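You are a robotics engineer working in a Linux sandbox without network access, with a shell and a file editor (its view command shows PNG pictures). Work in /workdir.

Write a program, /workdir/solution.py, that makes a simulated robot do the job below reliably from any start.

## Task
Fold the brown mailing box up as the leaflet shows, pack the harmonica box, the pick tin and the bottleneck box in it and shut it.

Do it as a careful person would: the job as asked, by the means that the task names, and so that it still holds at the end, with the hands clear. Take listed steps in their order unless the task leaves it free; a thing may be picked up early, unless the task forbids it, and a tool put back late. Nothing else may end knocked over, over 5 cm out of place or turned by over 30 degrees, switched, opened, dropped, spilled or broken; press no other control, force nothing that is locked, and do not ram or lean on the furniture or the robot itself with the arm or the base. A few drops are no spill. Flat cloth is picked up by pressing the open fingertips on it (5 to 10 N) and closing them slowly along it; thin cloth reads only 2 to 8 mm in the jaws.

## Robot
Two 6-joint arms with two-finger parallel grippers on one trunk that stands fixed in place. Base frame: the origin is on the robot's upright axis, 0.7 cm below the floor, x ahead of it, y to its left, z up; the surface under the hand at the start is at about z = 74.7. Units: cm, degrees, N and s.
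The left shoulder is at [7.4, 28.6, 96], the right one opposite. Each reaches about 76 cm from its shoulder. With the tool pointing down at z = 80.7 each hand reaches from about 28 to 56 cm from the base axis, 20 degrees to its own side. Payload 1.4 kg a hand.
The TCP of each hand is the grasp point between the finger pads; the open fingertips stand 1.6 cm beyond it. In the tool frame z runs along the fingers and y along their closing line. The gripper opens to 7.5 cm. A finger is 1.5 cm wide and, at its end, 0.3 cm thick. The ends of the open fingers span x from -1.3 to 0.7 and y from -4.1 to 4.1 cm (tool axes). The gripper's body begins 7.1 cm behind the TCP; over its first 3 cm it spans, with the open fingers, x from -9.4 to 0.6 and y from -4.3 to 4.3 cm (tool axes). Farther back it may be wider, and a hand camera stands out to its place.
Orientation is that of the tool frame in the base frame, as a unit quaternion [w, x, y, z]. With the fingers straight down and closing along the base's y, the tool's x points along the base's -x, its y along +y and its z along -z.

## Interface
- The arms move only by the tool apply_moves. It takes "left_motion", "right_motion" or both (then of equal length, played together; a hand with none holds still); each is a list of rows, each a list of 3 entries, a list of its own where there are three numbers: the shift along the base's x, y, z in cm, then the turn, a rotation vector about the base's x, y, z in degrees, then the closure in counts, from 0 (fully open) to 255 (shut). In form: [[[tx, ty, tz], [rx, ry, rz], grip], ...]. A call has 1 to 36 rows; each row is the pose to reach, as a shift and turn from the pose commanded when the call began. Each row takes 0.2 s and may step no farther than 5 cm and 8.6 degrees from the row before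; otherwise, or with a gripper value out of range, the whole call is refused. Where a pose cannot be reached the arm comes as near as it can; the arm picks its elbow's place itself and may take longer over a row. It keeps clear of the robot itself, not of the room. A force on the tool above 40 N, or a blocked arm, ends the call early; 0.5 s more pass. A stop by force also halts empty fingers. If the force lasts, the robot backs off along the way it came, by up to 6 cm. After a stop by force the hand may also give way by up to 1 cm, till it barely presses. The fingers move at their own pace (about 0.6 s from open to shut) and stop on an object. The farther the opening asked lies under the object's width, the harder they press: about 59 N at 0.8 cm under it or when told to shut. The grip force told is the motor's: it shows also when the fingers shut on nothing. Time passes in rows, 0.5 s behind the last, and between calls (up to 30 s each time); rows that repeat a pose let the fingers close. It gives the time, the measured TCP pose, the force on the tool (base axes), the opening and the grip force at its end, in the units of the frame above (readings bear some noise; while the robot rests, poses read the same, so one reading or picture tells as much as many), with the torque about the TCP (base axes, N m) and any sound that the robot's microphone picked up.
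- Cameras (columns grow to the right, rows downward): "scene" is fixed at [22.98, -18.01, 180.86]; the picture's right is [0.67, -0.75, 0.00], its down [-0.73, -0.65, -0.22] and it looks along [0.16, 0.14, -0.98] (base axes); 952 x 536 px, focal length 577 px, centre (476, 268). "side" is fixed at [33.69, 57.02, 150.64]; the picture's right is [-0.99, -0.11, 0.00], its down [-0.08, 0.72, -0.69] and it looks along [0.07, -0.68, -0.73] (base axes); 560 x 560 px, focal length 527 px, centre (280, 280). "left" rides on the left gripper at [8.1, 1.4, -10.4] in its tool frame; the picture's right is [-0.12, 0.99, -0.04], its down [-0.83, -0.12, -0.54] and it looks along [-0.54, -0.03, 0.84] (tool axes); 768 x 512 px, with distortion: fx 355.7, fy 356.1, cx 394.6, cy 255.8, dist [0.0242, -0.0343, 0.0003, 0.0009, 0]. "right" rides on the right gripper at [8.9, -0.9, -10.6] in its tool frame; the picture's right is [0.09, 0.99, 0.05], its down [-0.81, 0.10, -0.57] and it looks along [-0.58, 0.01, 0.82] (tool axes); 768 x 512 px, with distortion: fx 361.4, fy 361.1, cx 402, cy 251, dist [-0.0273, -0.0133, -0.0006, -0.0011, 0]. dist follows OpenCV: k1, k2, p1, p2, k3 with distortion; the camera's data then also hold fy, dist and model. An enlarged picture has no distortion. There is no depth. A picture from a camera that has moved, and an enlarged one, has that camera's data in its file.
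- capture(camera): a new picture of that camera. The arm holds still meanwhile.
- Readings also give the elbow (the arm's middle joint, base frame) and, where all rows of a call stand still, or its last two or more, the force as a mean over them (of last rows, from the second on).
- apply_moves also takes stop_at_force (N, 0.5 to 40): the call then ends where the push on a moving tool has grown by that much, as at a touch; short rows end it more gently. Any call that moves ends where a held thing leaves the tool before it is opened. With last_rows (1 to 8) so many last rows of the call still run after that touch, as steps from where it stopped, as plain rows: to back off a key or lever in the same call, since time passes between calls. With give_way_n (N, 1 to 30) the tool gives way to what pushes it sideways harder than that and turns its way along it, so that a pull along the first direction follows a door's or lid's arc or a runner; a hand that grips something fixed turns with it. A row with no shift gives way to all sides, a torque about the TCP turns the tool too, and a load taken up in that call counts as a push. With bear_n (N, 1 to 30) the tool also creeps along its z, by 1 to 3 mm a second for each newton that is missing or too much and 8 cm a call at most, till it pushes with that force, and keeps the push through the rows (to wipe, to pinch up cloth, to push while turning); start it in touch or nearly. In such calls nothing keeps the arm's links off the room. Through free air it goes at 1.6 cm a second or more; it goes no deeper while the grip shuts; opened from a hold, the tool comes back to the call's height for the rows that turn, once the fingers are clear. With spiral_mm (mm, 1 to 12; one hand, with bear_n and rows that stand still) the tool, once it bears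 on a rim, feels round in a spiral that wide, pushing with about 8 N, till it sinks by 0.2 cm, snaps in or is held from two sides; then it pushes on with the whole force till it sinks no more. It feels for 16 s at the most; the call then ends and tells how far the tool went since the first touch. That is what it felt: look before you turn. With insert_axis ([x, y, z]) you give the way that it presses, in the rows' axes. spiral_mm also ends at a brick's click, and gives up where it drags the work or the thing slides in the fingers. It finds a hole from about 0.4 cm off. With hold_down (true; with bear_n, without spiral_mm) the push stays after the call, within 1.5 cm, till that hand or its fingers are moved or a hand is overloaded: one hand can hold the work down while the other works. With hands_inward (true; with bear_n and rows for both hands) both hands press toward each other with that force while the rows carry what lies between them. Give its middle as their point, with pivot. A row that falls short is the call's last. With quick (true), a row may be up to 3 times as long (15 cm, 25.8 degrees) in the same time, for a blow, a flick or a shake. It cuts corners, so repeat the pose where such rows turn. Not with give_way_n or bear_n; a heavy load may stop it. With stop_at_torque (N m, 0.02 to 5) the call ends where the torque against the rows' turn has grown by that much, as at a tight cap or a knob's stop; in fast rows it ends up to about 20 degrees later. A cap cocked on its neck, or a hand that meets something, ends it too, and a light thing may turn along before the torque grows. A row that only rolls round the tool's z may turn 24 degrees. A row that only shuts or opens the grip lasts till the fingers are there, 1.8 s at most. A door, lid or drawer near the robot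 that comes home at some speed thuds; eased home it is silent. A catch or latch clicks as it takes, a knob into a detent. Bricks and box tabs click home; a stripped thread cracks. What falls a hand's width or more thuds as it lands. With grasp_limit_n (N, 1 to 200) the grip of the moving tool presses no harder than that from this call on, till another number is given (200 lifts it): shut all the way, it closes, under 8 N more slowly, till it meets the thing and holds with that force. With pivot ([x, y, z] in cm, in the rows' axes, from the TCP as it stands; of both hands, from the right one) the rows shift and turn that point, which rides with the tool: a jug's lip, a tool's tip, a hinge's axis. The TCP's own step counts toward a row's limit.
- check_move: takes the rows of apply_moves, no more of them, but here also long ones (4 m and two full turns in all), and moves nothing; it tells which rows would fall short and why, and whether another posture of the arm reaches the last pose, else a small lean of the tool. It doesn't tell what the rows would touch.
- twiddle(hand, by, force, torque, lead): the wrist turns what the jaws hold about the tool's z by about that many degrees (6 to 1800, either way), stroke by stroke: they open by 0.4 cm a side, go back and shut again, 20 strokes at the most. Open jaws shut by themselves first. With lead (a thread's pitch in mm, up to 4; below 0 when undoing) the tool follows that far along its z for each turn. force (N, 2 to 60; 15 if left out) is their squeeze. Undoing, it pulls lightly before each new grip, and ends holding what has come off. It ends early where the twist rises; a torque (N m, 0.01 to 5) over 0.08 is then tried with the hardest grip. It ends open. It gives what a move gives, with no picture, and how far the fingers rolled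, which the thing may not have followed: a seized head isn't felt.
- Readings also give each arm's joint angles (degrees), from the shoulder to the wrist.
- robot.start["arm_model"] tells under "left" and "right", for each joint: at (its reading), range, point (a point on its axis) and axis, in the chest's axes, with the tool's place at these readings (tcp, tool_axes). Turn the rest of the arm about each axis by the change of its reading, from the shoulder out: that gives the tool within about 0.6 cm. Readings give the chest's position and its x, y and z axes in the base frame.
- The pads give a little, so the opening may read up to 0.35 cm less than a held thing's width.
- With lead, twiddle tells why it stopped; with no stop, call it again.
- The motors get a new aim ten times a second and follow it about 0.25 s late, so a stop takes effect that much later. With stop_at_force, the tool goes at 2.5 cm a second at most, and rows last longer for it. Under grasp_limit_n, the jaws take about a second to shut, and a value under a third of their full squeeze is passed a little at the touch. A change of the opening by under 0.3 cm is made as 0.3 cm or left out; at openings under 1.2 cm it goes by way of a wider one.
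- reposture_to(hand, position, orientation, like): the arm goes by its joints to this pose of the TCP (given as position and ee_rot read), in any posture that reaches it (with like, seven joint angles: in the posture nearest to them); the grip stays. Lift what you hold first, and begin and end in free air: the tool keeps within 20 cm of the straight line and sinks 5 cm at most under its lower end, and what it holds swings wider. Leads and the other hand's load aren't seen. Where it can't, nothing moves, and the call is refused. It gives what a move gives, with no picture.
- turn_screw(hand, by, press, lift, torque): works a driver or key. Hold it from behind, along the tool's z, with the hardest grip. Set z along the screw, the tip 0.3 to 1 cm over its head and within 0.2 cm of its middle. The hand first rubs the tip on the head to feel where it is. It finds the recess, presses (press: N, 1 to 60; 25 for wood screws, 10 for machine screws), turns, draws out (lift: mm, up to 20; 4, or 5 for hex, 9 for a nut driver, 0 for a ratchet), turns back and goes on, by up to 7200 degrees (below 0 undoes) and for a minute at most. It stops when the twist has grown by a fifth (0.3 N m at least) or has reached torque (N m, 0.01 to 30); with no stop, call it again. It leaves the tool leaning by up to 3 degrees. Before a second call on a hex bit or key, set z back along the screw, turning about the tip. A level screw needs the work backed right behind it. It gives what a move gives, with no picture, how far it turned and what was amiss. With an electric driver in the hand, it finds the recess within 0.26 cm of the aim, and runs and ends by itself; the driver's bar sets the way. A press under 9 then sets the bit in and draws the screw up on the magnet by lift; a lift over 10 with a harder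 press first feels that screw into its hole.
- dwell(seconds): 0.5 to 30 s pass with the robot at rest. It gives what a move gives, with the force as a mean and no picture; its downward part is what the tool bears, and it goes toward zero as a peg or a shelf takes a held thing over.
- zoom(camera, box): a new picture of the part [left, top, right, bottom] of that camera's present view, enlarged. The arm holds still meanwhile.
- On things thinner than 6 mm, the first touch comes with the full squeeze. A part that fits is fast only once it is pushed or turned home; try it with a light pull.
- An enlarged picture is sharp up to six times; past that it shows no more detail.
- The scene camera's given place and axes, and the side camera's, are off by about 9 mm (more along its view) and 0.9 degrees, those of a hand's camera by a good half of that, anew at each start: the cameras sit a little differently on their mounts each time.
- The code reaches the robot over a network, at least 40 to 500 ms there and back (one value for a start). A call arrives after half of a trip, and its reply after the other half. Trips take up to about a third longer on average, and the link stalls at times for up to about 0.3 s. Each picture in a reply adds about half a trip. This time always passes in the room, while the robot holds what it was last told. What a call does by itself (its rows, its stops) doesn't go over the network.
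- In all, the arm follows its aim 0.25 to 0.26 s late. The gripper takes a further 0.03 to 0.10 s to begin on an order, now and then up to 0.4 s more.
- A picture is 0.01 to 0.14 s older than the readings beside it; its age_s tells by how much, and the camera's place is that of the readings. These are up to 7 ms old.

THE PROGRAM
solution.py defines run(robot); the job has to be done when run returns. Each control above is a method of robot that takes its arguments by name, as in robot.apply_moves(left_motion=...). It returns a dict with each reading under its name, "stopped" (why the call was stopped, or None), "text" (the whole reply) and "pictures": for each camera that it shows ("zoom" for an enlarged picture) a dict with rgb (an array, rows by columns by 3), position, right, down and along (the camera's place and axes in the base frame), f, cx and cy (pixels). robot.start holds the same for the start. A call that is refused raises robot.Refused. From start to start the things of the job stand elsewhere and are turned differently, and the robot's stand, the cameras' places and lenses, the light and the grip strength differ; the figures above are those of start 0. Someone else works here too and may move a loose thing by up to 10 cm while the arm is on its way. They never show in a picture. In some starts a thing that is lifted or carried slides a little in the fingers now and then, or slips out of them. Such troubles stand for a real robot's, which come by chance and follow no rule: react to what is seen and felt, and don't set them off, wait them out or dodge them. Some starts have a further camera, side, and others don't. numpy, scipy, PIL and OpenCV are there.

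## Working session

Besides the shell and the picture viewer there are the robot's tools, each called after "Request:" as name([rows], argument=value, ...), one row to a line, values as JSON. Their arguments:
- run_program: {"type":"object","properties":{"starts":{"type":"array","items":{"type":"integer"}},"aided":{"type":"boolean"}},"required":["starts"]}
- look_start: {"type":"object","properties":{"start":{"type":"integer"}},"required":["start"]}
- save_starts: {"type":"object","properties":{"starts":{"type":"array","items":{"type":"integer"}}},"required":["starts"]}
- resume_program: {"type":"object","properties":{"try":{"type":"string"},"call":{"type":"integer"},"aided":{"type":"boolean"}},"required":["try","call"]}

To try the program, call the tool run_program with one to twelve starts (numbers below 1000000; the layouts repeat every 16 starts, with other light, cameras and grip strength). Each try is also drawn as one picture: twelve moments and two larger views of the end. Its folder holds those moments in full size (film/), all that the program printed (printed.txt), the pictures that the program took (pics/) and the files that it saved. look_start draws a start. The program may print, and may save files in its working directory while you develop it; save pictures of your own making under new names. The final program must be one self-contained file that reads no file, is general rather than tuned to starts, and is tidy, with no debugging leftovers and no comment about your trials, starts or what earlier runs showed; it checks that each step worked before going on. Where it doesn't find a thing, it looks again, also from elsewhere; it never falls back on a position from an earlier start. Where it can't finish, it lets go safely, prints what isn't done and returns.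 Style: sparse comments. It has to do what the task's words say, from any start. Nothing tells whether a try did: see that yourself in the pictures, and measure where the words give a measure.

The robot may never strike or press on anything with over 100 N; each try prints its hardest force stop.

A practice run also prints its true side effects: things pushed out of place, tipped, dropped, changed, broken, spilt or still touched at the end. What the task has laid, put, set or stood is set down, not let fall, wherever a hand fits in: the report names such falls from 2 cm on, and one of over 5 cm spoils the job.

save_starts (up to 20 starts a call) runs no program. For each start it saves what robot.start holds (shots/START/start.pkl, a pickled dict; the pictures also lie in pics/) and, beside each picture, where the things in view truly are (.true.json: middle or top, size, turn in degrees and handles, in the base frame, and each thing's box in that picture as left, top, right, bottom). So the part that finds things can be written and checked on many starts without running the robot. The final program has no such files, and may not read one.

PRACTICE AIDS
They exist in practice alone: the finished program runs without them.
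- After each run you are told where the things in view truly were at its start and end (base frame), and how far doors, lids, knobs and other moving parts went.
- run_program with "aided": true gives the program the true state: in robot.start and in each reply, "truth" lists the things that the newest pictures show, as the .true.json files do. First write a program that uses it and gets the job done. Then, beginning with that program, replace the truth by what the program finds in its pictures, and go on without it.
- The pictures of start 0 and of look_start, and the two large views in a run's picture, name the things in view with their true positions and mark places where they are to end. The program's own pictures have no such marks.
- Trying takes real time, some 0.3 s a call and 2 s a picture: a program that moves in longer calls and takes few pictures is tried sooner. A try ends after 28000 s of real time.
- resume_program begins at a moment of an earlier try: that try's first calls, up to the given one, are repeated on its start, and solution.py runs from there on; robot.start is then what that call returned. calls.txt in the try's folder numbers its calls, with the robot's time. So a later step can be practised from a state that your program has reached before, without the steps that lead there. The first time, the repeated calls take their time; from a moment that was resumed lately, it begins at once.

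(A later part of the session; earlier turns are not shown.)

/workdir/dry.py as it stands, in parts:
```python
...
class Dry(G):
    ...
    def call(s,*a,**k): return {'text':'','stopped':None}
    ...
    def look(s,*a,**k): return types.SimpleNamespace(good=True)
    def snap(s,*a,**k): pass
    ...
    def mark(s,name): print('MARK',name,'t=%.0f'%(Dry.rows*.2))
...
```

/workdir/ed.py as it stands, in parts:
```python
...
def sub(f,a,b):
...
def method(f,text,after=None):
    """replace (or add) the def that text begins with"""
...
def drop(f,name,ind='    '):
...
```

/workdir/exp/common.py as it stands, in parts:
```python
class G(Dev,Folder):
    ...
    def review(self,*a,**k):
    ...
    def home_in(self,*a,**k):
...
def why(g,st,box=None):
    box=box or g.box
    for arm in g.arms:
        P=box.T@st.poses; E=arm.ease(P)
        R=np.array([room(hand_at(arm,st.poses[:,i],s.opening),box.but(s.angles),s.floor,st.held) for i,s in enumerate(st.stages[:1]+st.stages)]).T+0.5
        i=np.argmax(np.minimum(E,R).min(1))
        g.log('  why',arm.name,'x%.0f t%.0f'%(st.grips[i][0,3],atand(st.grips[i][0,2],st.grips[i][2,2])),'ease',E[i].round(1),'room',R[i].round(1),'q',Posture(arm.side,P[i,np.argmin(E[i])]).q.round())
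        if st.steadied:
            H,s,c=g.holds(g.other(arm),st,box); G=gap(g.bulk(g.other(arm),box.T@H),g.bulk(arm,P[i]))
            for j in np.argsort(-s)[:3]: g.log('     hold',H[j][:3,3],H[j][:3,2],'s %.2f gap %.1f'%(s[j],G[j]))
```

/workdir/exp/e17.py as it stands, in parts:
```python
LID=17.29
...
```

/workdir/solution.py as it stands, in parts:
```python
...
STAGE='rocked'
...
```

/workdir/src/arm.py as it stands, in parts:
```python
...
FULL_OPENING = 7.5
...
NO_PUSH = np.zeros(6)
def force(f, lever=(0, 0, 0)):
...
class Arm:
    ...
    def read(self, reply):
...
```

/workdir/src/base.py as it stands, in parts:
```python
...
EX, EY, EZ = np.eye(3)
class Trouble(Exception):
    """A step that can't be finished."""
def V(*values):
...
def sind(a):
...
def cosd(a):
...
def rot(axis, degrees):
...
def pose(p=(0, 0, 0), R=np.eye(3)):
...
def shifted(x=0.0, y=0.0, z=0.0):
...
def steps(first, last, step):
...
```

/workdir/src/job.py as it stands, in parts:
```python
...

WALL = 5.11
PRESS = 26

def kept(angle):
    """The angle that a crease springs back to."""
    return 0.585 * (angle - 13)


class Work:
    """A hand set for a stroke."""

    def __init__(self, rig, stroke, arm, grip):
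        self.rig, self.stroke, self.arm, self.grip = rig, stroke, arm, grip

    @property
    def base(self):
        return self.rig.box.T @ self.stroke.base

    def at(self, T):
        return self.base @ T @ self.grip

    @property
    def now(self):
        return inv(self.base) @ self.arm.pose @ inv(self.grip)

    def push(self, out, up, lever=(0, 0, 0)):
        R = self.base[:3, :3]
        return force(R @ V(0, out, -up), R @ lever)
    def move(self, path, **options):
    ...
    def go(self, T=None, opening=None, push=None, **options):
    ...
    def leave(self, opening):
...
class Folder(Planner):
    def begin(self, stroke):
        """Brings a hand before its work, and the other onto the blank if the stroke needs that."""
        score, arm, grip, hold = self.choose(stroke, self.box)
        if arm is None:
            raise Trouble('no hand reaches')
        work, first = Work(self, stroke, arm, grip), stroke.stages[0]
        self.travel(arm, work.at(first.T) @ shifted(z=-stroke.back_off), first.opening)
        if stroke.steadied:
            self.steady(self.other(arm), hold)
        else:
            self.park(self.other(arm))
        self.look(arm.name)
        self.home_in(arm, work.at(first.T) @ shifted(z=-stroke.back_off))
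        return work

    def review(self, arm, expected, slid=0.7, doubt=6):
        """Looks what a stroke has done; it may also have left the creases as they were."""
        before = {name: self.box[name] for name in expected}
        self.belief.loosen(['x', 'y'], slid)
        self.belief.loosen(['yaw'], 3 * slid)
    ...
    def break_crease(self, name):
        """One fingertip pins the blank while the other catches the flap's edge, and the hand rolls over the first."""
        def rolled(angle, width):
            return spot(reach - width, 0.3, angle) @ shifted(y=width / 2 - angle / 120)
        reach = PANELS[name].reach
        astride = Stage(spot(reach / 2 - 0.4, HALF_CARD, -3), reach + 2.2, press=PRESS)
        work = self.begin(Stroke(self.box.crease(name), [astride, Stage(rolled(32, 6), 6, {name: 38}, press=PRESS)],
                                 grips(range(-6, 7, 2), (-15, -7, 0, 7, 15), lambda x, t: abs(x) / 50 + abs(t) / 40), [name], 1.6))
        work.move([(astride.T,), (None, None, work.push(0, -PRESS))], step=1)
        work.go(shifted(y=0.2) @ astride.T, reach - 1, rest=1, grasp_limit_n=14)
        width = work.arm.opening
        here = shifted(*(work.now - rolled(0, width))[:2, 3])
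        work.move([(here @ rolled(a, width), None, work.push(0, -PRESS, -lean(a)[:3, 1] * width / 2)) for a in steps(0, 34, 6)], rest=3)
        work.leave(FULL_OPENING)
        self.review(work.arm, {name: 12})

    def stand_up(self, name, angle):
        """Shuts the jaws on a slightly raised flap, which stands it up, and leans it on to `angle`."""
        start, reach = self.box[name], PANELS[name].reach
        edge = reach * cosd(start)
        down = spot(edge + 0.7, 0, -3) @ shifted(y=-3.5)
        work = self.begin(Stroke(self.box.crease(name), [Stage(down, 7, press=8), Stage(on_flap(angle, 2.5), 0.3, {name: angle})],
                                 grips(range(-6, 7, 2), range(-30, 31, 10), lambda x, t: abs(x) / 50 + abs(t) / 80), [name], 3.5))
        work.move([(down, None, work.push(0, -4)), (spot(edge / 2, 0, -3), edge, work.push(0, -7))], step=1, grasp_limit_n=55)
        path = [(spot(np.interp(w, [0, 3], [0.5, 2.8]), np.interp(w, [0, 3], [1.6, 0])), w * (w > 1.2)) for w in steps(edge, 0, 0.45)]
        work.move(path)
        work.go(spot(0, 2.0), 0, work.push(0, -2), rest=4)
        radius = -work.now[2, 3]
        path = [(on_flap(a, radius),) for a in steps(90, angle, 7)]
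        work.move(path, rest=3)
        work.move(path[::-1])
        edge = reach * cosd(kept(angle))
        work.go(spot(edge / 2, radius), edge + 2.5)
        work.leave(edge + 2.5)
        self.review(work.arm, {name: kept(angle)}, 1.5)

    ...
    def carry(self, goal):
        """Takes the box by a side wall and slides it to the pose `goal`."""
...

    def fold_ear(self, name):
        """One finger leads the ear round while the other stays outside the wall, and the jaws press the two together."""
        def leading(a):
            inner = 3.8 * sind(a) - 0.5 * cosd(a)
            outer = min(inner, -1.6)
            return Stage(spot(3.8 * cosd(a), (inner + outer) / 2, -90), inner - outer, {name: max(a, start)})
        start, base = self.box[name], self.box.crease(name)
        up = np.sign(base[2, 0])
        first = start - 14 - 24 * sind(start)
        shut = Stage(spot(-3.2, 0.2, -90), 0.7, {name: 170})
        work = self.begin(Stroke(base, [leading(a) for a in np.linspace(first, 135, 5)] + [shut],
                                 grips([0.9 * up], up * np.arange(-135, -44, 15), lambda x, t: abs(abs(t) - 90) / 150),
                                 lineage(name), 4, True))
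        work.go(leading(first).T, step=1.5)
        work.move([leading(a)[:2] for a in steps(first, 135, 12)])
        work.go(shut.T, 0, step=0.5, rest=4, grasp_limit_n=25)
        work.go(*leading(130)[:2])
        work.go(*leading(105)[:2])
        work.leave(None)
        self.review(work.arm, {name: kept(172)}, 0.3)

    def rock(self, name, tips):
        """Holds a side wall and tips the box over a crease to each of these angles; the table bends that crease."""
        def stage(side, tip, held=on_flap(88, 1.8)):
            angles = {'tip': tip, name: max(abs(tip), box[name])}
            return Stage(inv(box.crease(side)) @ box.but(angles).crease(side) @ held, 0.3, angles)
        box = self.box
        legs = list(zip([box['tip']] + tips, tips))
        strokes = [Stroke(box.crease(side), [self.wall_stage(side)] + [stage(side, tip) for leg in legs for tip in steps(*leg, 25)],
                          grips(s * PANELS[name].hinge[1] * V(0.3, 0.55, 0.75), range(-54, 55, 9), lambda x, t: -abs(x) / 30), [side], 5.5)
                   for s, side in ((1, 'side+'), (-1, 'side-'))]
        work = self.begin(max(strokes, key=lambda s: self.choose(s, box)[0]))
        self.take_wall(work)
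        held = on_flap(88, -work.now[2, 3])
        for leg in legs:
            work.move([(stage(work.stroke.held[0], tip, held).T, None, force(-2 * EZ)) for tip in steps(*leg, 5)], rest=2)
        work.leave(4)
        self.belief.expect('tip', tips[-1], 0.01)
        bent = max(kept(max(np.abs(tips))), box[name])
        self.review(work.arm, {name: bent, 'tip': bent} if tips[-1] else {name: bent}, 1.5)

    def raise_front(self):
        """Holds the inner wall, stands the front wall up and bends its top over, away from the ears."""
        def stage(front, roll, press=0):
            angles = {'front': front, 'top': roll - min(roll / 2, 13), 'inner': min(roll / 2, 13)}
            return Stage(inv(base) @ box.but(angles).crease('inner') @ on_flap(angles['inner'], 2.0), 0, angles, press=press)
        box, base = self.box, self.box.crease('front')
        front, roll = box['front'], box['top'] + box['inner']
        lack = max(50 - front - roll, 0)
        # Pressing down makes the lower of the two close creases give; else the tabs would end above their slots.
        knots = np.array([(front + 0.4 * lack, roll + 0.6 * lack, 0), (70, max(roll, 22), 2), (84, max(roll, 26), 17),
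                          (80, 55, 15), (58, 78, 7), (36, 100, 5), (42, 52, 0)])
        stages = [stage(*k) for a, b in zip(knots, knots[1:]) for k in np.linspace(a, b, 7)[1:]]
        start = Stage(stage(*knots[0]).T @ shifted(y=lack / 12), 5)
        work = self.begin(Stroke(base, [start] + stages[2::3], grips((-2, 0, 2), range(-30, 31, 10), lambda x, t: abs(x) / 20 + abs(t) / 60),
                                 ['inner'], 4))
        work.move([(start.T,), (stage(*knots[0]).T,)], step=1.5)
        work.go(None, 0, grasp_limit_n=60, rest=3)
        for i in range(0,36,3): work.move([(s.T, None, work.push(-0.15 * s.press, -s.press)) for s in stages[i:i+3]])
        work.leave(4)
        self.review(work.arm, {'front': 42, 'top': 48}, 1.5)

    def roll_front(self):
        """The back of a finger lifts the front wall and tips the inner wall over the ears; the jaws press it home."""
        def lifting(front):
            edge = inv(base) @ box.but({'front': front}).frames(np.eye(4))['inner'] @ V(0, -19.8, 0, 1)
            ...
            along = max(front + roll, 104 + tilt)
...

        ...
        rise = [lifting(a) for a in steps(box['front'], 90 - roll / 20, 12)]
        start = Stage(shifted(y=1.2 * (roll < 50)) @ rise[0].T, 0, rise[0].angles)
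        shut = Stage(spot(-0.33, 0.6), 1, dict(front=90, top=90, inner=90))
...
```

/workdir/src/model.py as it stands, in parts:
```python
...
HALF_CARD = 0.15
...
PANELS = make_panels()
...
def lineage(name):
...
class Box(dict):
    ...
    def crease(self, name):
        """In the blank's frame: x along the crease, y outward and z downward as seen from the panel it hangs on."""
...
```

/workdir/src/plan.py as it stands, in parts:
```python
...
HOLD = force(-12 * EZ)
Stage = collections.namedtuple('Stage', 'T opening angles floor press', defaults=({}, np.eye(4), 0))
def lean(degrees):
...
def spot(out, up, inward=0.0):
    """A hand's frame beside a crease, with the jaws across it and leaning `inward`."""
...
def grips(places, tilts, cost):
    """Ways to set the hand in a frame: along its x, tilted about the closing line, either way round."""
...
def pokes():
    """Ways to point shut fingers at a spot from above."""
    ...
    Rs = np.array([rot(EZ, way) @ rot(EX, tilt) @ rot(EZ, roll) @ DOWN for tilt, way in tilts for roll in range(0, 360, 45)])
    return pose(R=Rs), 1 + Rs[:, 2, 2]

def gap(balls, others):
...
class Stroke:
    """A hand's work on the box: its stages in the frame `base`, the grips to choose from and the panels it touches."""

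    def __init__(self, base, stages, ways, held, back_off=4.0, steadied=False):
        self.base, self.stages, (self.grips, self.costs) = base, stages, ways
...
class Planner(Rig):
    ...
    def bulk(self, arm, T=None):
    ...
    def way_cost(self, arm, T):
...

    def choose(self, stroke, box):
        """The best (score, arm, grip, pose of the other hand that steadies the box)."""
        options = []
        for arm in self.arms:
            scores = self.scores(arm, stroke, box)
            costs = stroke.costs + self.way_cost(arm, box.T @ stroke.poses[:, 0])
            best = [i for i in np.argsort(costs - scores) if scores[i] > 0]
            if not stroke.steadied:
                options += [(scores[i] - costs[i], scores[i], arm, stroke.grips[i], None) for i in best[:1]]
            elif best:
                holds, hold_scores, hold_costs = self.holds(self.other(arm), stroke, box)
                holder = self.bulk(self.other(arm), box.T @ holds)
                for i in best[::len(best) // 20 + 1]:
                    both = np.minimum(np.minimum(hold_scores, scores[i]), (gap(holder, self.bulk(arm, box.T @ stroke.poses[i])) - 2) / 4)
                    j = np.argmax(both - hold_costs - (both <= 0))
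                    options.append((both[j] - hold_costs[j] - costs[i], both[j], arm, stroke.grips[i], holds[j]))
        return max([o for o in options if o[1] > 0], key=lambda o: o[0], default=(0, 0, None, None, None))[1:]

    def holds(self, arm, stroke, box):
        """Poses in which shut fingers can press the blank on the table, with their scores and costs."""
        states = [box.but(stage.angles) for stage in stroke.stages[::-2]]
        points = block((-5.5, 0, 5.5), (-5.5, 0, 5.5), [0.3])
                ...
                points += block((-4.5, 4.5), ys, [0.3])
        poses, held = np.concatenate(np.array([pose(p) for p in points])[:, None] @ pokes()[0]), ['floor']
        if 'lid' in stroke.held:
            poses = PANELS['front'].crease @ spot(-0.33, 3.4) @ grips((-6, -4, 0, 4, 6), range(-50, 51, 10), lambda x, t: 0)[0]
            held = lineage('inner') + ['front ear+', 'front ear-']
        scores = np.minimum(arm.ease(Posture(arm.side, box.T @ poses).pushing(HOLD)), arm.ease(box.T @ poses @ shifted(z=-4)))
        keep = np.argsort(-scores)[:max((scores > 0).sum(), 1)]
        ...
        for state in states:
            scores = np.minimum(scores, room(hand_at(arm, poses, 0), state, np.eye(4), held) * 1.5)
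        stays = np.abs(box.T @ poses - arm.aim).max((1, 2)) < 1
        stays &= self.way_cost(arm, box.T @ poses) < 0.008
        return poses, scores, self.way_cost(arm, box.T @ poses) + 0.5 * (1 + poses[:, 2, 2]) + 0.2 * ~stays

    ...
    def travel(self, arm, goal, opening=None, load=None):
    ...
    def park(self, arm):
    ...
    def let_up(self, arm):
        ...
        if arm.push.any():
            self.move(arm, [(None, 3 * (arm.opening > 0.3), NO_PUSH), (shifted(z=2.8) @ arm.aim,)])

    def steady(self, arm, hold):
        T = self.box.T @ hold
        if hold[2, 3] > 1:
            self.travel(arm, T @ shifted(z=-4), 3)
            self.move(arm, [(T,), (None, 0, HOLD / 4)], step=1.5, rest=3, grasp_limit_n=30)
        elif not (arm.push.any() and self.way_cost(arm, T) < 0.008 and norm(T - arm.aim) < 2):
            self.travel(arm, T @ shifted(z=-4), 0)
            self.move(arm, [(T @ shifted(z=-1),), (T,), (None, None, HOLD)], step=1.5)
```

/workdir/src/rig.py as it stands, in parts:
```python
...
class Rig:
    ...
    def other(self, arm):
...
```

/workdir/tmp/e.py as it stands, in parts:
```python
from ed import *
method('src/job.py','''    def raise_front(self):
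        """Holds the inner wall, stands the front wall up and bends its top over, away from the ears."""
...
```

Request:
resume_program(try="056_start7", call=425, aided=true)

```text
start 7: the program ran to its end; ended at 979 s after 35 calls; force stops 0; side effects: wj box lid is still touched; picture: runs/058_start7/film.png
truly, at the start (base frame, cm): brown mailing box middle [36.7, 19.4, 73.7], turned 170.0 degrees; harmonica box middle [66.9, 11.5, 75.8], turned 157.0 degrees; brown mailing box inside top [36.7, 19.2, 73.9], turned 170.0 degrees; pick tin middle [66.4, 4.9, 75.6], turned 166.0 degrees; bottleneck box middle [61.2, -2.2, 76.0], turned 83.0 degrees; teal band t-shirt middle [32.4, -41.2, 76.7], its own corners (two of the hem, then the upper outer ends) [[24.5, -41.4, 73.7], [31.7, -40.8, 73.7], [37.0, -51.3, 73.7], [27.2, -33.4, 73.7]], the middle of its top edge [40.7, -43.8, 74.1], 20% lying open; brown mailing box right side middle [25.6, 21.2, 73.7], turned to 0.0 degrees (shut 90.0, open 0.0); brown mailing box front wall middle [38.7, 30.9, 73.7], turned to -0.0 degrees (shut 90.0, open 0.0); brown mailing box right front ear middle [27.6, 32.8, 73.7], turned to -0.0 degrees (shut 90.0, open 0.0); brown mailing box wall top middle [39.1, 33.8, 73.7], turned to -0.0 degrees (shut 90.0, open 0.0); brown mailing box inner wall middle [39.6, 36.6, 73.7], turned to 0.0 degrees (shut 90.0, open 0.0); brown mailing box back wall middle [34.7, 7.8, 73.7], turned to -0.0 degrees (shut 90.0, open 0.0); brown mailing box right back ear middle [23.7, 9.7, 73.7], turned to 0.0 degrees (shut 90.0, open 0.0); brown mailing box left side middle [47.8, 17.5, 73.7], turned to 0.0 degrees (shut 90.0, open 0.0); brown mailing box left front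 ear middle [49.7, 29.1, 73.7], turned to -0.0 degrees (shut 90.0, open 0.0); brown mailing box left back ear middle [45.8, 6.0, 73.7], turned to 0.0 degrees (shut 90.0, open 0.0)
truly, at the end (base frame, cm): brown mailing box middle [38.3, 8.1, 73.7], turned 174.0 degrees; harmonica box middle [66.9, 11.5, 75.8], turned 157.0 degrees; brown mailing box inside top [38.3, 8.0, 73.9], turned 174.0 degrees; pick tin middle [66.4, 4.9, 75.6], turned 166.0 degrees; bottleneck box middle [61.2, -2.2, 76.0], turned 83.0 degrees; brown mailing box lid flap middle [39.1, 15.4, 82.6], turned to 93.1 degrees (shut 90.0, open 0.0); brown mailing box lid middle [38.2, 6.8, 81.7], turned to 74.8 degrees (shut 90.0, open 0.0); brown mailing box wall top middle [39.3, 16.9, 78.9], turned to 82.2 degrees (shut 90.0, open 0.0); brown mailing box front wall middle [39.3, 17.3, 76.3], turned to 89.5 degrees (shut 90.0, open 0.0); brown mailing box inner wall middle [39.3, 16.5, 76.4], turned to 96.9 degrees (shut 90.0, open 0.0); brown mailing box right lid wing middle [30.2, 8.6, 79.9], turned to 92.6 degrees (shut 90.0, open 0.0); brown mailing box left lid wing middle [46.3, 6.8, 80.0], turned to 93.5 degrees (shut 90.0, open 0.0); brown mailing box right side middle [29.7, 9.1, 76.3], turned to 89.5 degrees (shut 90.0, open 0.0); brown mailing box left side middle [47.0, 7.2, 76.3], turned to 89.5 degrees (shut 90.0, open 0.0); brown mailing box back wall middle [37.3, -1.2, 76.3], turned to 85.6 degrees (shut 90.0, open 0.0); brown mailing box right back ear middle [31.6, 0.0, 76.3], turned to 89.8 degrees (shut 90.0, open 0.0)
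truly, parts that move: brown mailing box right side turns from 90 (shut) to 0 (open) degrees: 0 at the start, 0 to 89.5 on the way, 89.5 at the end; brown mailing box front wall turns from 90 (shut) to 0 (open) degrees: -0 at the start, -0 to 90 on the way, 89.5 at the end; brown mailing box right front ear turns from 90 (shut) to 0 (open) degrees: -0 at the start, -0 to 89.6 on the way, 89.6 at the end; brown mailing box wall top turns from 90 (shut) to 0 (open) degrees: -0 at the start, -0 to 82.8 on the way, 82.2 at the end; brown mailing box inner wall turns from 90 (shut) to 0 (open) degrees: 0 at the start, 0 to 97.7 on the way, 96.9 at the end; brown mailing box back wall turns from 90 (shut) to 0 (open) degrees: -0 at the start, -0 to 90.5 on the way, 85.6 at the end; brown mailing box right back ear turns from 90 (shut) to 0 (open) degrees: 0 at the start, 0 to 90 on the way, 89.8 at the end; brown mailing box left side turns from 90 (shut) to 0 (open) degrees: 0 at the start, 0 to 89.5 on the way, 89.5 at the end
```

```bash
cd /workdir && ./lg; python3 tools.py -t '^c$' -c 2 -H 400
```

```text
runs/058_start7
   [429] right 0.28 BAD
[431] close :  I=98 | L[-4.2 -9.0 3.0] F[0 0 0] w0.9 | R[-0.2 31.5 4.1] F[-1 -1 2] w0.0
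[432] close :  B=87 L=10 | L[-4.2 -9.0 3.0] F[-1 1 -0] w0.9 | R[0.1 7.7 17.6] F[7 4 -1] w0.0
[433] close :  B=90 L=30 | L[-4.2 -9.0 3.0] F[-0 -1 -0] w0.9 | R[-0.0 2.7 15.8] F[4 5 -0] w0.0
[434] close :  L=41 | L[-4.2 -9.0 3.0] F[0 -0 -1] w0.9 | R[0.0 0.8 14.4] F[-0 1 0] w0.0
[436] close in:  S-=89 S+=90 FE-=90? FE+=90 BE-=92? BE+=90? F=90 T=83 I=98 B=90 L=43 W-=94 W+=93 FL=93 | L[-4.2 -9.0 3.0] F[-1 -1 0] w0.9 | R[-0.0 0.0 14.4] F[2 2 -0] w0.0
[437] close : box 38.3 7.6 173 (-0.1 -0.8 +0.0 +3) T=82 I=97 L=42 FL=78 | L[-3.8 -9.1 5.6] F[2 1 -3] w3.0 | R[0.1 -0.0 14.5] F[1 2 1] w0.0
[439] close : box 38.4 8.1 173 (-0.2 -1.3 +0.0 +3) L=48 FL=74 | L[0.2 -11.1 6.2] F[-0 0 0] w0.0 | R[0.0 -1.4 13.2] F[6 7 0] w0.0
[440] close : box 38.4 8.2 173 (-0.2 -1.4 +0.0 +3) L=59 | L[0.2 -11.1 6.2] F[-1 -0 1] w0.0 | R[-0.1 -2.8 11.4] F[7 7 1] w0.0
[441] close : box 38.4 8.2 173 (-0.2 -1.4 +0.0 +3) L=67 | L[0.2 -11.1 6.2] F[-1 -1 -1] w0.0 | R[-0.1 -3.6 9.9] F[4 5 1] w0.0
[442] close : box 38.4 8.2 173 (-0.2 -1.4 +0.0 +3) L=72 | L[0.2 -11.1 6.2] F[-0 -0 -1] w0.0 | R[-0.1 -4.0 8.8] F[4 5 0] w0.0
[443] c snap: box 38.4 8.2 173 (-0.2 -1.4 +0.0 +3) S-=89 S+=90 FE-=90? FE+=90 BE-=92? BE+=90? F=90 T=82 I=97 B=90 L=72 W-=94 W+=93 FL=74 | L[0.2 -11.1 6.2] F[-0 -0 -1] w0.0 | R[-0.1 -4.0 8.8] F[4 5 0] w0.0
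MARK half 444
[445] c : box 38.4 8.2 173 (-0.2 -1.4 +0.0 +3)  | L[0.2 -11.1 6.2] F[-2 -0 -2] w0.0 | R[-0.1 -4.0 8.8] F[-0 0 3] w0.0
[446] c : box 38.4 8.2 173 (-0.2 -1.4 +0.0 +3) FL=103 | L[0.3 -9.0 5.5] F[-3 -2 -4] w0.0 | R[-0.1 -4.0 8.9] F[1 2 3] w0.0
[447] c : box 38.4 8.2 173 (-0.2 -1.4 +0.0 +3) FL=117 | L[0.4 -8.0 5.5] F[4 -0 -2] w0.0 | R[-0.1 -4.0 8.9] F[1 0 3] w0.0
[448] c : box 38.4 8.0 174 (-0.2 -1.2 +0.0 +2) L=78 FL=125 | L[0.4 -8.0 5.5] F[-1 -2 -1] w0.0 | R[-0.1 -4.0 7.5] F[5 6 1] w0.0
[449] c : box 38.3 8.0 174 (-0.1 -1.2 +0.0 +2) FL=96 | L[0.2 -12.3 7.7] F[-0 -0 -2] w0.0 | R[-0.0 -4.0 7.5] F[1 2 2] w0.0
MARK tucked 450
[451] c : box 38.3 8.0 174 (-0.1 -1.2 +0.0 +2) L=87 FL=93 | L[0.2 -12.3 7.7] F[0 0 -1] w0.0 | R[0.3 -4.0 5.8] F[3 3 1] w0.0
[452] c : box 38.3 8.0 174 (-0.1 -1.2 +0.0 +2) L=91 | L[0.2 -12.3 7.7] F[-1 -0 -0] w0.0 | R[0.2 -4.1 5.0] F[2 2 2] w0.0
[453] c : box 38.3 8.0 174 (-0.1 -1.2 +0.0 +2) L=92 | L[0.2 -12.3 7.7] F[-0 -0 -1] w0.0 | R[0.1 -4.0 4.8] F[0 -0 8] w0.0
[454] c : box 38.3 8.0 174 (-0.1 -1.2 +0.0 +2)  | L[0.2 -12.3 7.7] F[-0 0 -1] w0.0 | R[0.1 -4.1 4.9] F[0 0 15] w0.0
[455] c : box 38.3 8.0 174 (-0.1 -1.2 +0.0 +2) L=90 | L[0.2 -12.3 7.7] F[1 -0 -2] w0.0 | R[0.0 -4.3 5.3] F[-7 -8 -1] w0.0
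[456] c : box 38.3 8.0 174 (-0.1 -1.2 +0.0 +2) L=87 | L[0.2 -12.3 7.7] F[0 -0 -0] w0.0 | R[0.1 -4.4 5.9] F[0 1 0] w0.0
[457] c : box 38.3 8.1 174 (-0.1 -1.3 +0.0 +2) B=86 L=75 | L[0.2 -12.3 7.7] F[-0 0 -2] w0.0 | R[0.1 -4.5 9.8] F[1 3 -1] w0.0
[459] c snap: box 38.3 8.1 174 (-0.1 -1.3 +0.0 +2) S-=90 S+=90 FE-=90? FE+=90 BE-=92? BE+=90? F=90 T=82 I=97 B=86 L=75 W-=94 W+=93 FL=93 | L[0.2 -12.3 7.7] F[-0 0 -1] w0.0 | R[0.1 -4.5 9.7] F[0 1 -1] w0.0
MARK down 460
/workdir/runs/058_start7 2
```

View /workdir/tmp/v.png

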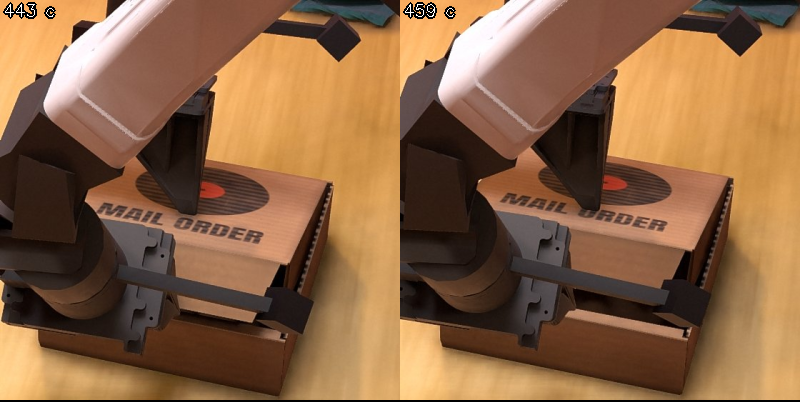

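```bash
cd /workdir && for r in 039 040 042 053; do ./lg $r | grep -E "R sup" | sed -E 's/box.*\) S-/S-/' | cut -c1-110 | grep -vE "break|carry" | sed -n '1,8p'; done; grep -n -A16 "def overbend" runs/042_start7/solution.py
```

```text
[49] stand R sup: box 39.3 18.4 167 (-0.1 +0.1 +0.0 -0) S+=47 
[63] over R sup: box 39.5 18.2 167 (-0.0 +0.0 +0.0 -0) S+=80 
[100] stand R sup: S-=47 S+=79 F=1 
[114] over R sup: S-=86(81) S+=79 FE-=-7(0) BE-=-7(0) 
[130] front ear+ R sup: S-=86?(81) S+=63(79) FE-=-7? FE+=-1(94) BE-=-7 F=1 W+=1 
[143] front ear- R sup: S-=86(81) S+=63? FE-=7(80) FE+=-1? BE-=-7 T=1 W+=1 
[159] back ear+ R sup: S-=86?(81) S+=63 FE-=7 FE+=-1 BE-=-7 BE+=-1 W+=1 
[172] back ear- R sup: S-=86(81) S+=63? FE-=7 FE+=-1 BE-=19(80) BE+=-1 W+=1? 
[145] front ear+ R sup: S-=86?(82) S+=78 FE-=-7? FE+=80 BE-=-7 W+=1 
[159] front ear- R sup: S-=81 S+=78? FE-=80 FE+=80 BE-=-7 W+=1? 
[175] back ear+ R sup: S-=81 S+=79 FE-=80 FE+=80 BE-=-7 BE+=80 B=-1 L=1 W+=1 
[192] back ear- R sup: S-=81 S+=79 FE-=80 FE+=80 BE-=80 BE+=80 W+=1? 
[207] rock R sup: S-=81 S+=80 FE-=81 FE+=81 BE-=80 BE+=80 F=26 
[236] roll R sup: S-=88?(81) S+=86(79) FE-=90(81) FE+=93(81) BE-=80? BE+=80? F=88 T=67(74) I=11(110) 
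[142] over R sup: S-=85(82) S+=83(79) FE-=-7? FE+=-1 BE-=-7 BE+=-1 W-=1 W+=1 
[158] over R sup: S-=86(82) S+=83(79) FE-=-7 FE+=-1 BE-=-7 BE+=-1 W-=1? W+=1? 
[172] front ear+ R sup: S-=86? S+=79 FE-=-7? FE+=77 BE-=-7 BE+=-1? W-=1 W+=1 
[185] front ear- R sup: S-=83 S+=79? FE-=77 FE+=77 BE-=-7 BE+=-1? W-=1 W+=1? 
[201] back ear+ R sup: S-=83 S+=79 FE-=77 FE+=77 BE-=-7 BE+=77(81) W-=1 W+=1 
[218] back ear- R sup: S-=82 S+=79? FE-=77 FE+=77 BE-=77 BE+=77 W-=1 W+=1? 
[234] rock R sup: S-=80 S+=83(79) FE-=78 FE+=78 BE-=77 BE+=77 F=24 T=1 W-=1? W+=1 
[266] roll R sup: S-=89?(86) S+=85 FE-=87(90) FE+=86(93) BE-=77? BE+=77? F=67 T=56(46) I=53(102) W-=1 W+=1 
[229] raise R sup: S-=80 S+=79 FE-=81 FE+=81 BE-=80 BE+=80 F=18(29) T=62(54) I=6(0) 
[248] roll R sup: S-=80(90) S+=80?(90) FE-=81(90) FE+=65(90) BE-=80? BE+=80? F=10(90) T=62(90) I=6(90) 
1088:    def overbend(self, name, hold=8):
1089-        """Bends a wall well past upright, so that it springs back to about upright."""
1090-        for angle in (145, 135, 125, 115):
1091-            stroke = Stroke(self.box.crease(name), [self.wall_stage(name)] + [Stage(on_flap(a, 2.2), 0.3, {name: a}) for a in (110, angle)],
1092-                            grips(range(-6, 7, 2), range(-30, 31, 10), lambda x, t: abs(x) / 50 + abs(t) / 80), [name], 5)
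1093-            if self.choose(stroke, self.box)[0] > 0.2:
1094-                break
1095-        work = self.begin(stroke)
1096-        self.take_wall(work)
1097-        work.move([(on_flap(a, 2.2),) for a in steps(90, angle, 7)])
1098-        for _ in range(int(hold / 30 + 0.99)):
1099-            self.call('dwell', seconds=min(hold, 30))
1100-        work.move([(on_flap(a, 2.2),) for a in steps(angle, 90, 7)])
1101-        work.leave(5)
1102-        self.review(work.arm, {name: KEPT * angle})
1103-
1104-    def carry(self, goal):
```

```bash
cd /workdir && cp src/job.py old/job_058.py && cp src/plan.py old/plan_058.py && cat > tmp/p.py <<'E'
from ed import *
P='src/plan.py'; J='src/job.py'
sub(P,"""        poses, held = np.concatenate(np.array([pose(p) for p in points])[:, None] @ pokes()[0]), ['floor']
        if 'lid' in stroke.held:
            poses = PANELS['front'].crease @ spot(-0.33, 3.4) @ grips((-6, -4, 0, 4, 6), range(-50, 51, 10), lambda x, t: 0)[0]
            held = lineage('inner') + ['front ear+', 'front ear-']
""","""        poses = np.concatenate(np.array([pose(p) for p in points])[:, None] @ pokes())
""")
sub(P,"np.eye(4), held) * 1.5)","np.eye(4), ['floor']) * 1.5)")
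sub(P,"    return pose(R=Rs), 1 + Rs[:, 2, 2]","    return pose(R=Rs)")
sub(P,"return poses, scores, self.way_cost","return poses, poses[:, None], scores, self.way_cost")
sub(P,'''"""Poses in which shut fingers can press the blank on the table, with their scores and costs."""
''','''"""The ways in which `arm` can steady the box: grips, poses, scores and costs. By default shut fingers press on it."""
        if isinstance(stroke.helper, Stroke):
            ways = stroke.helper
            return ways.grips, ways.poses, self.scores(arm, ways, box), ways.costs + self.way_cost(arm, box.T @ ways.poses[:, 0])
''')
s=open(P).read().replace('steadied=False','helper=None').replace('steadied','helper'); open(P,'w').write(s)
method(P,'''
    def choose(self, stroke, box):
        """The best (score, arm, grip, grip of the other hand that steadies the box)."""
        options = []
        for arm in self.arms:
            scores = self.scores(arm, stroke, box)
            costs = stroke.costs + self.way_cost(arm, box.T @ stroke.poses[:, 0])
            best = [i for i in np.argsort(costs - scores) if scores[i] > 0]
            if not stroke.helper:
                options += [(scores[i] - costs[i], scores[i], arm, stroke.grips[i], None) for i in best[:1]]
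            elif best:
                holds, poses, hold_scores, hold_costs = self.holds(self.other(arm), stroke, box)
                helper, radii = self.bulk(self.other(arm), box.T @ poses)
                for i in best[::len(best) // 20 + 1]:
                    worker = self.bulk(arm, box.T @ stroke.poses[i])[0].reshape(poses.shape[1], -1, len(radii), 3)
                    apart = np.min([gap((helper[:, k], radii), (balls, radii)) for k, balls in enumerate(worker)], 0)
                    both = np.minimum(np.minimum(hold_scores, scores[i]), (apart - 1) / 4)
                    j = np.argmax(both - hold_costs - (both <= 0))
                    options.append((both[j] - hold_costs[j] - costs[i], both[j], arm, stroke.grips[i], holds[j]))
        return max([o for o in options if o[1] > 0], key=lambda o: o[0], default=(0, 0, None, None, None))[1:]
''')
method(P,'''
    def steady(self, arm, hold):
        T = self.box.T @ hold
        if not (arm.push.any() and self.way_cost(arm, T) < 0.008 and norm(T - arm.aim) < 2):
            self.travel(arm, T @ shifted(z=-4), 0)
            self.move(arm, [(T @ shifted(z=-1),), (T,), (None, None, HOLD)], step=1.5)
''')
sub(P,"[(None, 3 * (arm.opening > 0.3), NO_PUSH), (shifted(z=2.8) @ arm.aim,)]","[(None, None, NO_PUSH), (arm.aim @ shifted(z=-4),)]")
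sub(J,"WALL = 5.11\n","WALL, LID = PANELS['front'].reach, PANELS['lid'].reach\n")
sub(J,"0.585 * (angle - 13)","0.59 * (angle - 13)")
method(J,'''
def flap_of(name, tilt):
    """A flap's length and panels, and the ways to set a hand across its crease."""
    panels = ['top', 'inner'] if name == 'top' else [name]
    reach, span = (5.53, 1.5) if name == 'top' else (PANELS[name].reach, 6 if 'side' in name else 4)
    return reach, panels, grips(steps(-span, span, 2), np.linspace(-tilt, tilt, 5), lambda x, t: abs(x) / 50 + abs(t) / tilt / 3)
''',after='kept')
method(J,'''
    def begin(self, stroke):
        """Brings a hand before its work, and the other to the box if the stroke needs that."""
        score, arm, grip, hold = self.choose(stroke, self.box)
        if arm is None:
            raise Trouble('no hand reaches')
        work = Work(self, stroke, arm, grip)
        work.arrive()
        if isinstance(stroke.helper, Stroke):
            work.helper = Work(self, stroke.helper, self.other(arm), hold)
            work.helper.arrive()
        elif stroke.helper:
            self.steady(self.other(arm), hold)
        else:
            self.park(self.other(arm))
        self.look(arm.name)
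        self.home_in(arm, work.before)
        return work
''')
method(J,'''
    def arrive(self):
        self.rig.travel(self.arm, self.before, self.stroke.stages[0].opening)
''',after='push')
sub(J,"""    @property
    def now(self):""","""    @property
    def before(self):
        return self.at(self.stroke.stages[0].T) @ shifted(z=-self.stroke.back_off)

    @property
    def now(self):""")
sub(J,"""        reach = PANELS[name].reach
        astride""","""        reach, panels, ways = flap_of(name, 15)
        astride""")
sub(J,"grips(range(-6, 7, 2), (-15, -7, 0, 7, 15), lambda x, t: abs(x) / 50 + abs(t) / 40), [name], 1.6))","ways, panels, 1.6))")
sub(J,"""        start, reach = self.box[name], PANELS[name].reach
        edge = reach * cosd(start)
""","""        reach, panels, ways = flap_of(name, 30)
        edge = reach * cosd(self.box[name])
""")
sub(J,"grips(range(-6, 7, 2), range(-30, 31, 10), lambda x, t: abs(x) / 50 + abs(t) / 80), [name], 3.5))","ways, panels, 3.5))")
drop(J,'flatten'); drop(J,'raise_front')
method(J,'''
    def overbend(self, name, angle):
        """One fingertip pins the blank while the other shuts and draws a raised flap far past upright."""
        def bending(a):
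            tilt = min((a - start) * 0.8, 34)
            width = (pin * cosd(tilt) + reach * cosd(a - tilt) + HALF_CARD if a < 90 + tilt
                     else (pin * sind(a) + HALF_CARD * (1 + cosd(a))) / sind(a - tilt))
            return Stage(spot(-pin, HALF_CARD, tilt) @ shifted(y=width / 2), width, {name: a}, press=24)

        def pressing(stage):
            return stage.T, stage.opening, work.push(-3, -stage.press, -stage.T[:3, 1] * stage.opening / 2)
        reach, panels, ways = flap_of(name, 20)
        start, end = sum(self.box[n] for n in panels), min(angle, 145)
        pin = min(7.2 - reach * cosd(start), reach + 0.9, 3.6 if name == 'top' else 6)
        down = Stage(spot(reach * cosd(start) + 0.9, HALF_CARD) @ shifted(y=-3.75), FULL_OPENING)
        work = self.begin(Stroke(self.box.crease(name), [down] + [bending(a) for a in steps(start, end, 40)], ways, panels, 6))
        work.move([(shifted(z=-0.5) @ down.T,), (spot(3.75 - pin, 0.6),)], step=1.5)
        path = [pressing(bending(a)) for a in steps(start, end, 8)]
        work.move(path, step=1, rest=5, grasp_limit_n=30)
        if angle > end:
            width = bending(end).opening
            work.go(spot(width / 2 - pin - 0.3, 0.5), None, work.push(0, -12, EY * width / 2), turn=6, rest=8)
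            work.move([(None, None, NO_PUSH), (spot(-3, 4.5),), (spot(-1, 5.5),)], step=1.5)
        else:
            work.move(path[:len(path) // 4:-1], step=1)
            work.go(shifted(y=0.7) @ bending(start + 20).T, FULL_OPENING, NO_PUSH)
            work.leave(FULL_OPENING)
        self.review(work.arm, {name: kept(angle - 13 * (name == 'top'))})
''',after='stand_up')
sub(J,"def fold_ear(self, name):","def fold_ear(self, name, flat):")
sub(J,"""        work.go(shut.T, 0, step=0.5, rest=4, grasp_limit_n=25)
""","""        work.go(*((shut.T, 0) if flat else leading(135)[:2]), step=0.5, rest=7, grasp_limit_n=25)
""")
sub(J,"{name: kept(172)}","{name: kept(172 if flat else 145)}")
sub(J,"force(-2 * EZ)) for tip","force(-min(abs(tip) / 4, 5) * EZ)) for tip")
sub(J,"shifted(y=1.2 * (roll < 50)) @ rise[0].T","shifted(y=1.4) @ rise[0].T")
method(J,'''
    def lift_lid(self, angle):
        """One hand takes the front wall, and a finger of the other pushes the lid up to this angle from the table."""
        box, start = self.box, self.box['back'] + self.box['lid']
        pushes = [closing(start)._replace(T=shifted(y=1.5) @ closing(start).T)] + [closing(a) for a in steps(start + 15, min(angle, 125), 18)]
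        holds = [Stage(WALL_GRIP, 3, stage.angles) for stage in pushes]
        if angle > 100:
            pushes += [closing(a) for a in (128, 158, 168)]
            holds += [Stage(T, 0, stage.angles) for T, stage in zip((WALL_GRIP @ lean(-30), *TUCK[::2]), pushes[-3:])]
        helper = Stroke(box.crease('front'), holds, grips((-4, -2, 0, 2, 4), range(-40, 41, 10), lambda x, t: abs(x) / 50 + abs(t) / 100),
                        lineage('inner') + ['front ear+', 'front ear-', 'flap', 'lid'])
        work = self.begin(Stroke(box.crease('back'), pushes, grips((-3, 0, 3), range(-40, 41, 10), lambda x, t: abs(x) / 30 + abs(t) / 100),
                                 ['lid', 'flap'], 1, helper))
        work.helper.move([(WALL_GRIP,), (None, 0, HOLD / 4)], step=1.5, rest=3, grasp_limit_n=30)
        work.move([(pushes[0].T,)] + [(closing(a).T,) for a in steps(start, angle, 5)], step=2)
        self.home_in(work.arm, work.at(closing(angle).T))
        return work
''',after='roll_front')
method(J,'''
    def raise_back(self):
        work = self.lift_lid(100)
        work.move([(closing(a).T,) for a in [103] * 6 + [*steps(100, 38, 5)]], step=2)
        work.helper.leave(3)
        self.review(work.helper.arm, {'back': kept(90), 'lid': 2})
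''',after='lift_lid')
method(J,'''
    def shut(self):
        """The wings go in by themselves; the flap, whose spring holds the lid, is tucked in by the second hand."""
        work = self.lift_lid(130)
        helper = work.helper
        helper.move([(None, 3.5, NO_PUSH), (WALL_GRIP @ lean(-30),), (spot(0.5, 6.8, -30),), (TUCK[0], 0)], step=1.5)
        work.move([(closing(a).T,) for a in steps(130, 160, 5)])
        self.home_in(work.arm, work.at(closing(160).T))
        helper.move([(T,) for T in TUCK], step=0.7)
        work.move([(closing(a).T,) for a in steps(160, 172, 3)])
        helper.go(spot(3, 8, -30))
        work.move([(closing(a).T,) for a in steps(172, 180, 3)] + [(None, None, work.push(0, -10))], rest=6)
        work.go(None, None, NO_PUSH)
        work.go(shifted(z=-5) @ closing(180).T, step=1)
        self.review(work.arm, {'back': 90, 'lid': 90, 'flap': 88}, 1.5)
''',after='raise_back')
method(J,'''
def closing(angle):
    """The shut fingers behind the lid when it stands at this angle from the table."""
    back = min(angle - 10, 90)
    tilt, bite = np.interp(angle, [20, 100, 180], [-45, -35, -28]), np.interp(angle, [50, 105, 180], [2, 5.5, 4.2])
    along = max(angle, 104 + tilt)
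    out, up = WALL * heading(back) + LID * heading(angle) - bite * heading(along) + 0.1 * heading(angle - 90)
    return Stage(spot(out, up, tilt), 0, {'back': back, 'lid': angle - back})


WALL_GRIP = spot(-0.33, 3.4)
TUCK = [spot(2.6, 7.8, -30), spot(-0.2, 6.8, -30), spot(-2.3, 6.1, -30)]
''',after='flap_of')
method('src/base.py','''
def heading(a):
    return V(cosd(a), sind(a))
''',after='cosd')
sub('exp/common.py','st.steadied','st.helper'); sub('exp/common.py','H,s,c=g.holds(g.other(arm),st,box);','_,H,s,c=g.holds(g.other(arm),st,box); H=H[:,-1];')
E
./py tmp/p.py; cat > exp/e18.py <<'E'
def raise_flap(g,n,lean,angle=0):
    g.tag=n
    for _ in range(2):
        if g.box[n]<7: g.break_crease(n)
    if g.box[n]<7: raise Trouble('no break')
    if g.box[n]<38: g.stand_up(n,lean)
    if angle: g.overbend(n,angle)
def job(g):
    home=lambda: pose((39,6,g.box['z']),rot(EZ,178))
    order=[None,'boot','sides','ears','topped','rocked','rolled','back','wings','upright','shut']; at=order.index(STAGE)
    def due(name): return at<order.index(name)<=order.index(UNTIL)
    if due('sides'):
      raise_flap(g,'side+',110); g.tag='carry'; g.carry(home())
      raise_flap(g,'side+',125,145); raise_flap(g,'side-',125,145); g.mark('sides')
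    if due('ears'):
      for n in ('front ear+','front ear-','back ear+','back ear-'): g.tag=n; g.fold_ear(n,'back' in n)
      g.mark('ears')
    if due('topped'): raise_flap(g,'top',95,118); g.mark('topped')
    if due('rocked'): g.tag='rock'; g.rock('front',[-55,0]); g.mark('rocked')
    if due('rolled'): g.verbose=True; g.tag='roll'; g.roll_front(); g.verbose=False; g.mark('rolled')
    if due('back'): g.tag='rock'; g.rock('back',[55,0]); g.tag='back'; g.raise_back(); g.tag='tip'; g.rock('back',[g.box['back']+5]); g.mark('back')
    if due('wings'):
      raise_flap(g,'wing-',125,172); raise_flap(g,'wing+',125,172); raise_flap(g,'flap',130); g.mark('wings')
    if due('upright'): g.tag='untip'; g.rock('back',[0]); g.mark('upright')
    if due('shut'): g.verbose=True; g.tag='shut'; g.shut(); g.call('dwell',seconds=30); g.snap('c','side',30,(0,3,5)); g.mark('shut')
E
python3 mk.py -m 034:boot exp/common.py "UNTIL='shut'" exp/e18.py && ./py dry.py 7
```

```text
/workdir/runs/034_start7 MARK boot 25
== 7
MARK sides t=108
  choose 0.57 left x-1 t105 (array([-4.5, 24. ]), array([ 0.,  0., -1.])) 0.3s
MARK ears t=189
  choose 0.05 left x2 t-15  0.0s
MARK topped t=241
MARK rocked t=258
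MARK rolled t=291
  choose 0.00 None  0.0s
  why left x-3 t-36 ease [ 1.1  0.6  0.6  0.1 -0.6 -1.9 -1.9 -0.6  0.1  0.6] room [ 0.7 -1.8 -1.8 -1.8 -1.8 -1.8 -1.8 -1.8 -1.8 -1.8] q [ -39.   79.   14.  100.  -14. -130.]
  why right x-5 t9 ease [-0.   0.1 -0.2  2.3  3.9  2.1  2.1  3.9  2.3 -0.2] room [ 4.2  2.6  2.7  2.7  2.7 -0.3 -0.3  2.7  2.7  2.7] q [ 37.  73.  36.  67.  -8. -50.]
  choose 0.47 right x0 t10 (array([0., 0.]), array([0., 0., 1.])) 0.1s
  choose 0.00 None  0.0s
  why left x-3 t-54 ease [ 2.9  3.   3.   3.5  1.4 -1.2] room [ 2.9 -0.4 -0.2 -0.1 -0.1 -0.1] q [-39.  79.  14.  86.   4.  51.]
  why right x-3 t18 ease [0.8 0.7 0.3 2.7 3.5 1.8] room [ 3.3  1.   1.1  1.1  1.1 -0. ] q [ 37.  68.  47.  56. -15. -50.]
MARK back t=360
MARK wings t=477
  choose 0.00 None  0.0s
  why left x-3 t-54 ease [-0.5 -0.  -0.4  2.8  3. ] room [ 3.1 -0.2 -0.1 -0.1 -0.2] q [-37.  65.  30.  80.   7.  55.]
  why right x-5 t9 ease [ 2.9  3.2  3.   2.9 -0.2] room [ 1.2 -0.4  0.1  0.1  0.1] q [ 37.  73.  36.  67.  -8. -50.]
MARK upright t=490
TROUBLE shut the right hand found no clear way
```

```bash
cd /workdir && python3 mk.py -m 034:boot exp/common.py "UNTIL='rolled'" exp/e18.py
```

```text
/workdir/runs/034_start7 MARK boot 25
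```

Request:
resume_program(try="034_start7", call=25, aided=true)

```text
start 7: the program ran to its end; ended at 224 s after 102 calls; force stops 0; side effects: wj box lid is still touched; picture: runs/059_start7/film.png
truly, at the start (base frame, cm): brown mailing box middle [36.7, 19.4, 73.7], turned 170.0 degrees; harmonica box middle [66.9, 11.5, 75.8], turned 157.0 degrees; brown mailing box inside top [36.7, 19.2, 73.9], turned 170.0 degrees; pick tin middle [66.4, 4.9, 75.6], turned 166.0 degrees; bottleneck box middle [61.2, -2.2, 76.0], turned 83.0 degrees; teal band t-shirt middle [32.4, -41.2, 76.7], its own corners (two of the hem, then the upper outer ends) [[24.5, -41.4, 73.7], [31.7, -40.8, 73.7], [37.0, -51.3, 73.7], [27.2, -33.4, 73.7]], the middle of its top edge [40.7, -43.8, 74.1], 20% lying open; brown mailing box right side middle [25.6, 21.2, 73.7], turned to 0.0 degrees (shut 90.0, open 0.0); brown mailing box front wall middle [38.7, 30.9, 73.7], turned to -0.0 degrees (shut 90.0, open 0.0); brown mailing box right front ear middle [27.6, 32.8, 73.7], turned to -0.0 degrees (shut 90.0, open 0.0); brown mailing box wall top middle [39.1, 33.8, 73.7], turned to -0.0 degrees (shut 90.0, open 0.0); brown mailing box inner wall middle [39.6, 36.6, 73.7], turned to 0.0 degrees (shut 90.0, open 0.0); brown mailing box back wall middle [34.7, 7.8, 73.7], turned to -0.0 degrees (shut 90.0, open 0.0); brown mailing box right back ear middle [23.7, 9.7, 73.7], turned to 0.0 degrees (shut 90.0, open 0.0); brown mailing box left side middle [47.8, 17.5, 73.7], turned to 0.0 degrees (shut 90.0, open 0.0); brown mailing box left front ear middle [49.7, 29.1, 73.7], turned to -0.0 degrees (shut 90.0, open 0.0); brown mailing box left back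 ear middle [45.8, 6.0, 73.7], turned to 0.0 degrees (shut 90.0, open 0.0)
truly, at the end (base frame, cm): brown mailing box middle [39.6, 6.7, 73.7], turned 176.0 degrees; harmonica box middle [67.0, 11.4, 75.8], turned 158.0 degrees; brown mailing box inside top [39.6, 6.5, 73.9], turned 176.0 degrees; pick tin middle [66.6, 4.8, 75.6], turned 167.0 degrees; bottleneck box middle [61.5, -2.4, 76.0], turned 84.0 degrees; brown mailing box lid middle [38.1, -16.2, 73.7], turned to 0.0 degrees (shut 90.0, open 0.0); brown mailing box left lid wing middle [48.3, -17.2, 73.7], turned to 0.1 degrees (shut 90.0, open 0.0); brown mailing box right front ear middle [31.3, 19.0, 76.2], turned to 5.2 degrees (shut 90.0, open 0.0); brown mailing box right side middle [30.2, 7.3, 76.2], turned to 72.8 degrees (shut 90.0, open 0.0); brown mailing box lid flap middle [37.4, -26.9, 73.7], turned to 0.0 degrees (shut 90.0, open 0.0); brown mailing box back wall middle [38.9, -5.0, 73.7], turned to -0.0 degrees (shut 90.0, open 0.0); brown mailing box left back ear middle [48.1, -5.6, 76.2], turned to -0.7 degrees (shut 90.0, open 0.0); brown mailing box right lid wing middle [27.9, -15.9, 73.7], turned to 0.0 degrees (shut 90.0, open 0.0); brown mailing box front wall middle [40.4, 18.4, 73.7], turned to 0.1 degrees (shut 90.0, open 0.0); brown mailing box wall top middle [40.6, 21.3, 73.7], turned to 0.2 degrees (shut 90.0, open 0.0); brown mailing box inner wall middle [40.8, 24.1, 73.8], turned to 0.3 degrees (shut 90.0, open 0.0)
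truly, parts that move: brown mailing box right side turns from 90 (shut) to 0 (open) degrees: 0 at the start, 0 to 134.1 on the way, 72.8 at the end; brown mailing box front wall turns from 90 (shut) to 0 (open) degrees: -0 at the start, -0.4 to 0.2 on the way, 0.1 at the end; brown mailing box right front ear turns from 90 (shut) to 0 (open) degrees: -0 at the start, -0.1 to 5.2 on the way, 5.2 at the end; brown mailing box wall top turns from 90 (shut) to 0 (open) degrees: -0 at the start, -0 to 0.3 on the way, 0.2 at the end; brown mailing box inner wall turns from 90 (shut) to 0 (open) degrees: 0 at the start, 0 to 0.3 on the way, 0.3 at the end; brown mailing box back wall turns from 90 (shut) to 0 (open) degrees: -0 at the start, -0.1 to 0.1 on the way, -0 at the end; brown mailing box right back ear turns from 90 (shut) to 0 (open) degrees: 0 at the start, -0.1 to 0 on the way, -0.1 at the end; brown mailing box left side turns from 90 (shut) to 0 (open) degrees: 0 at the start, 0 to 140.2 on the way, 77.1 at the end
```

```bash
cd /workdir && ./lg | sed -E 's/ [A-Z+-]+=-?[0-9]+\?//g' | cut -c1-150
```

```text
runs/059_start7
[37] side+ R sup: box 36.9 19.2 170 (-0.1 +0.1 +0.0 -1) S+=14 
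[50] side+ R sup: box 37.3 19.0 169 (-0.0 +0.0 +0.0 -0) S+=57 
[61] carry R sup: box 38.9 7.0 178 (-0.1 +0.1 +0.0 +0) S+=57 
[73] side+ R sup: box 38.9 7.0 178 (-0.1 +0.1 +0.0 +0) S+=73 
[85] side- R sup: box 38.9 7.2 178 (-0.1 +0.0 +0.0 -1) S-=16 S+=73 
[99] side- R sup: box 39.0 6.5 178 (-0.1 +0.1 +0.0 -0) S-=66 S+=72 
[111] side- R sup: box 38.7 6.6 178 (-0.1 +0.0 +0.0 +0) S-=77 S+=72 BE-=-1 
MARK sides 112
  choose 0.26 left x1 t-90 (array([-4.5, 24. ]), array([ 0.,  0., -1.])) 0.3s
[127] front ear+ R sup: box 39.6 6.7 176 (-0.1 -0.0 +0.0 +0) S+=73 FE+=5(96) BE-=-1 
  ADOPT ['front ear+']
  choose 0.00 None  0.0s
TROUBLE Trouble('no hand reaches') ['                             lineage(name), 4, True))', '  File "solution.py", line 1072, in begin', "    raise T
```

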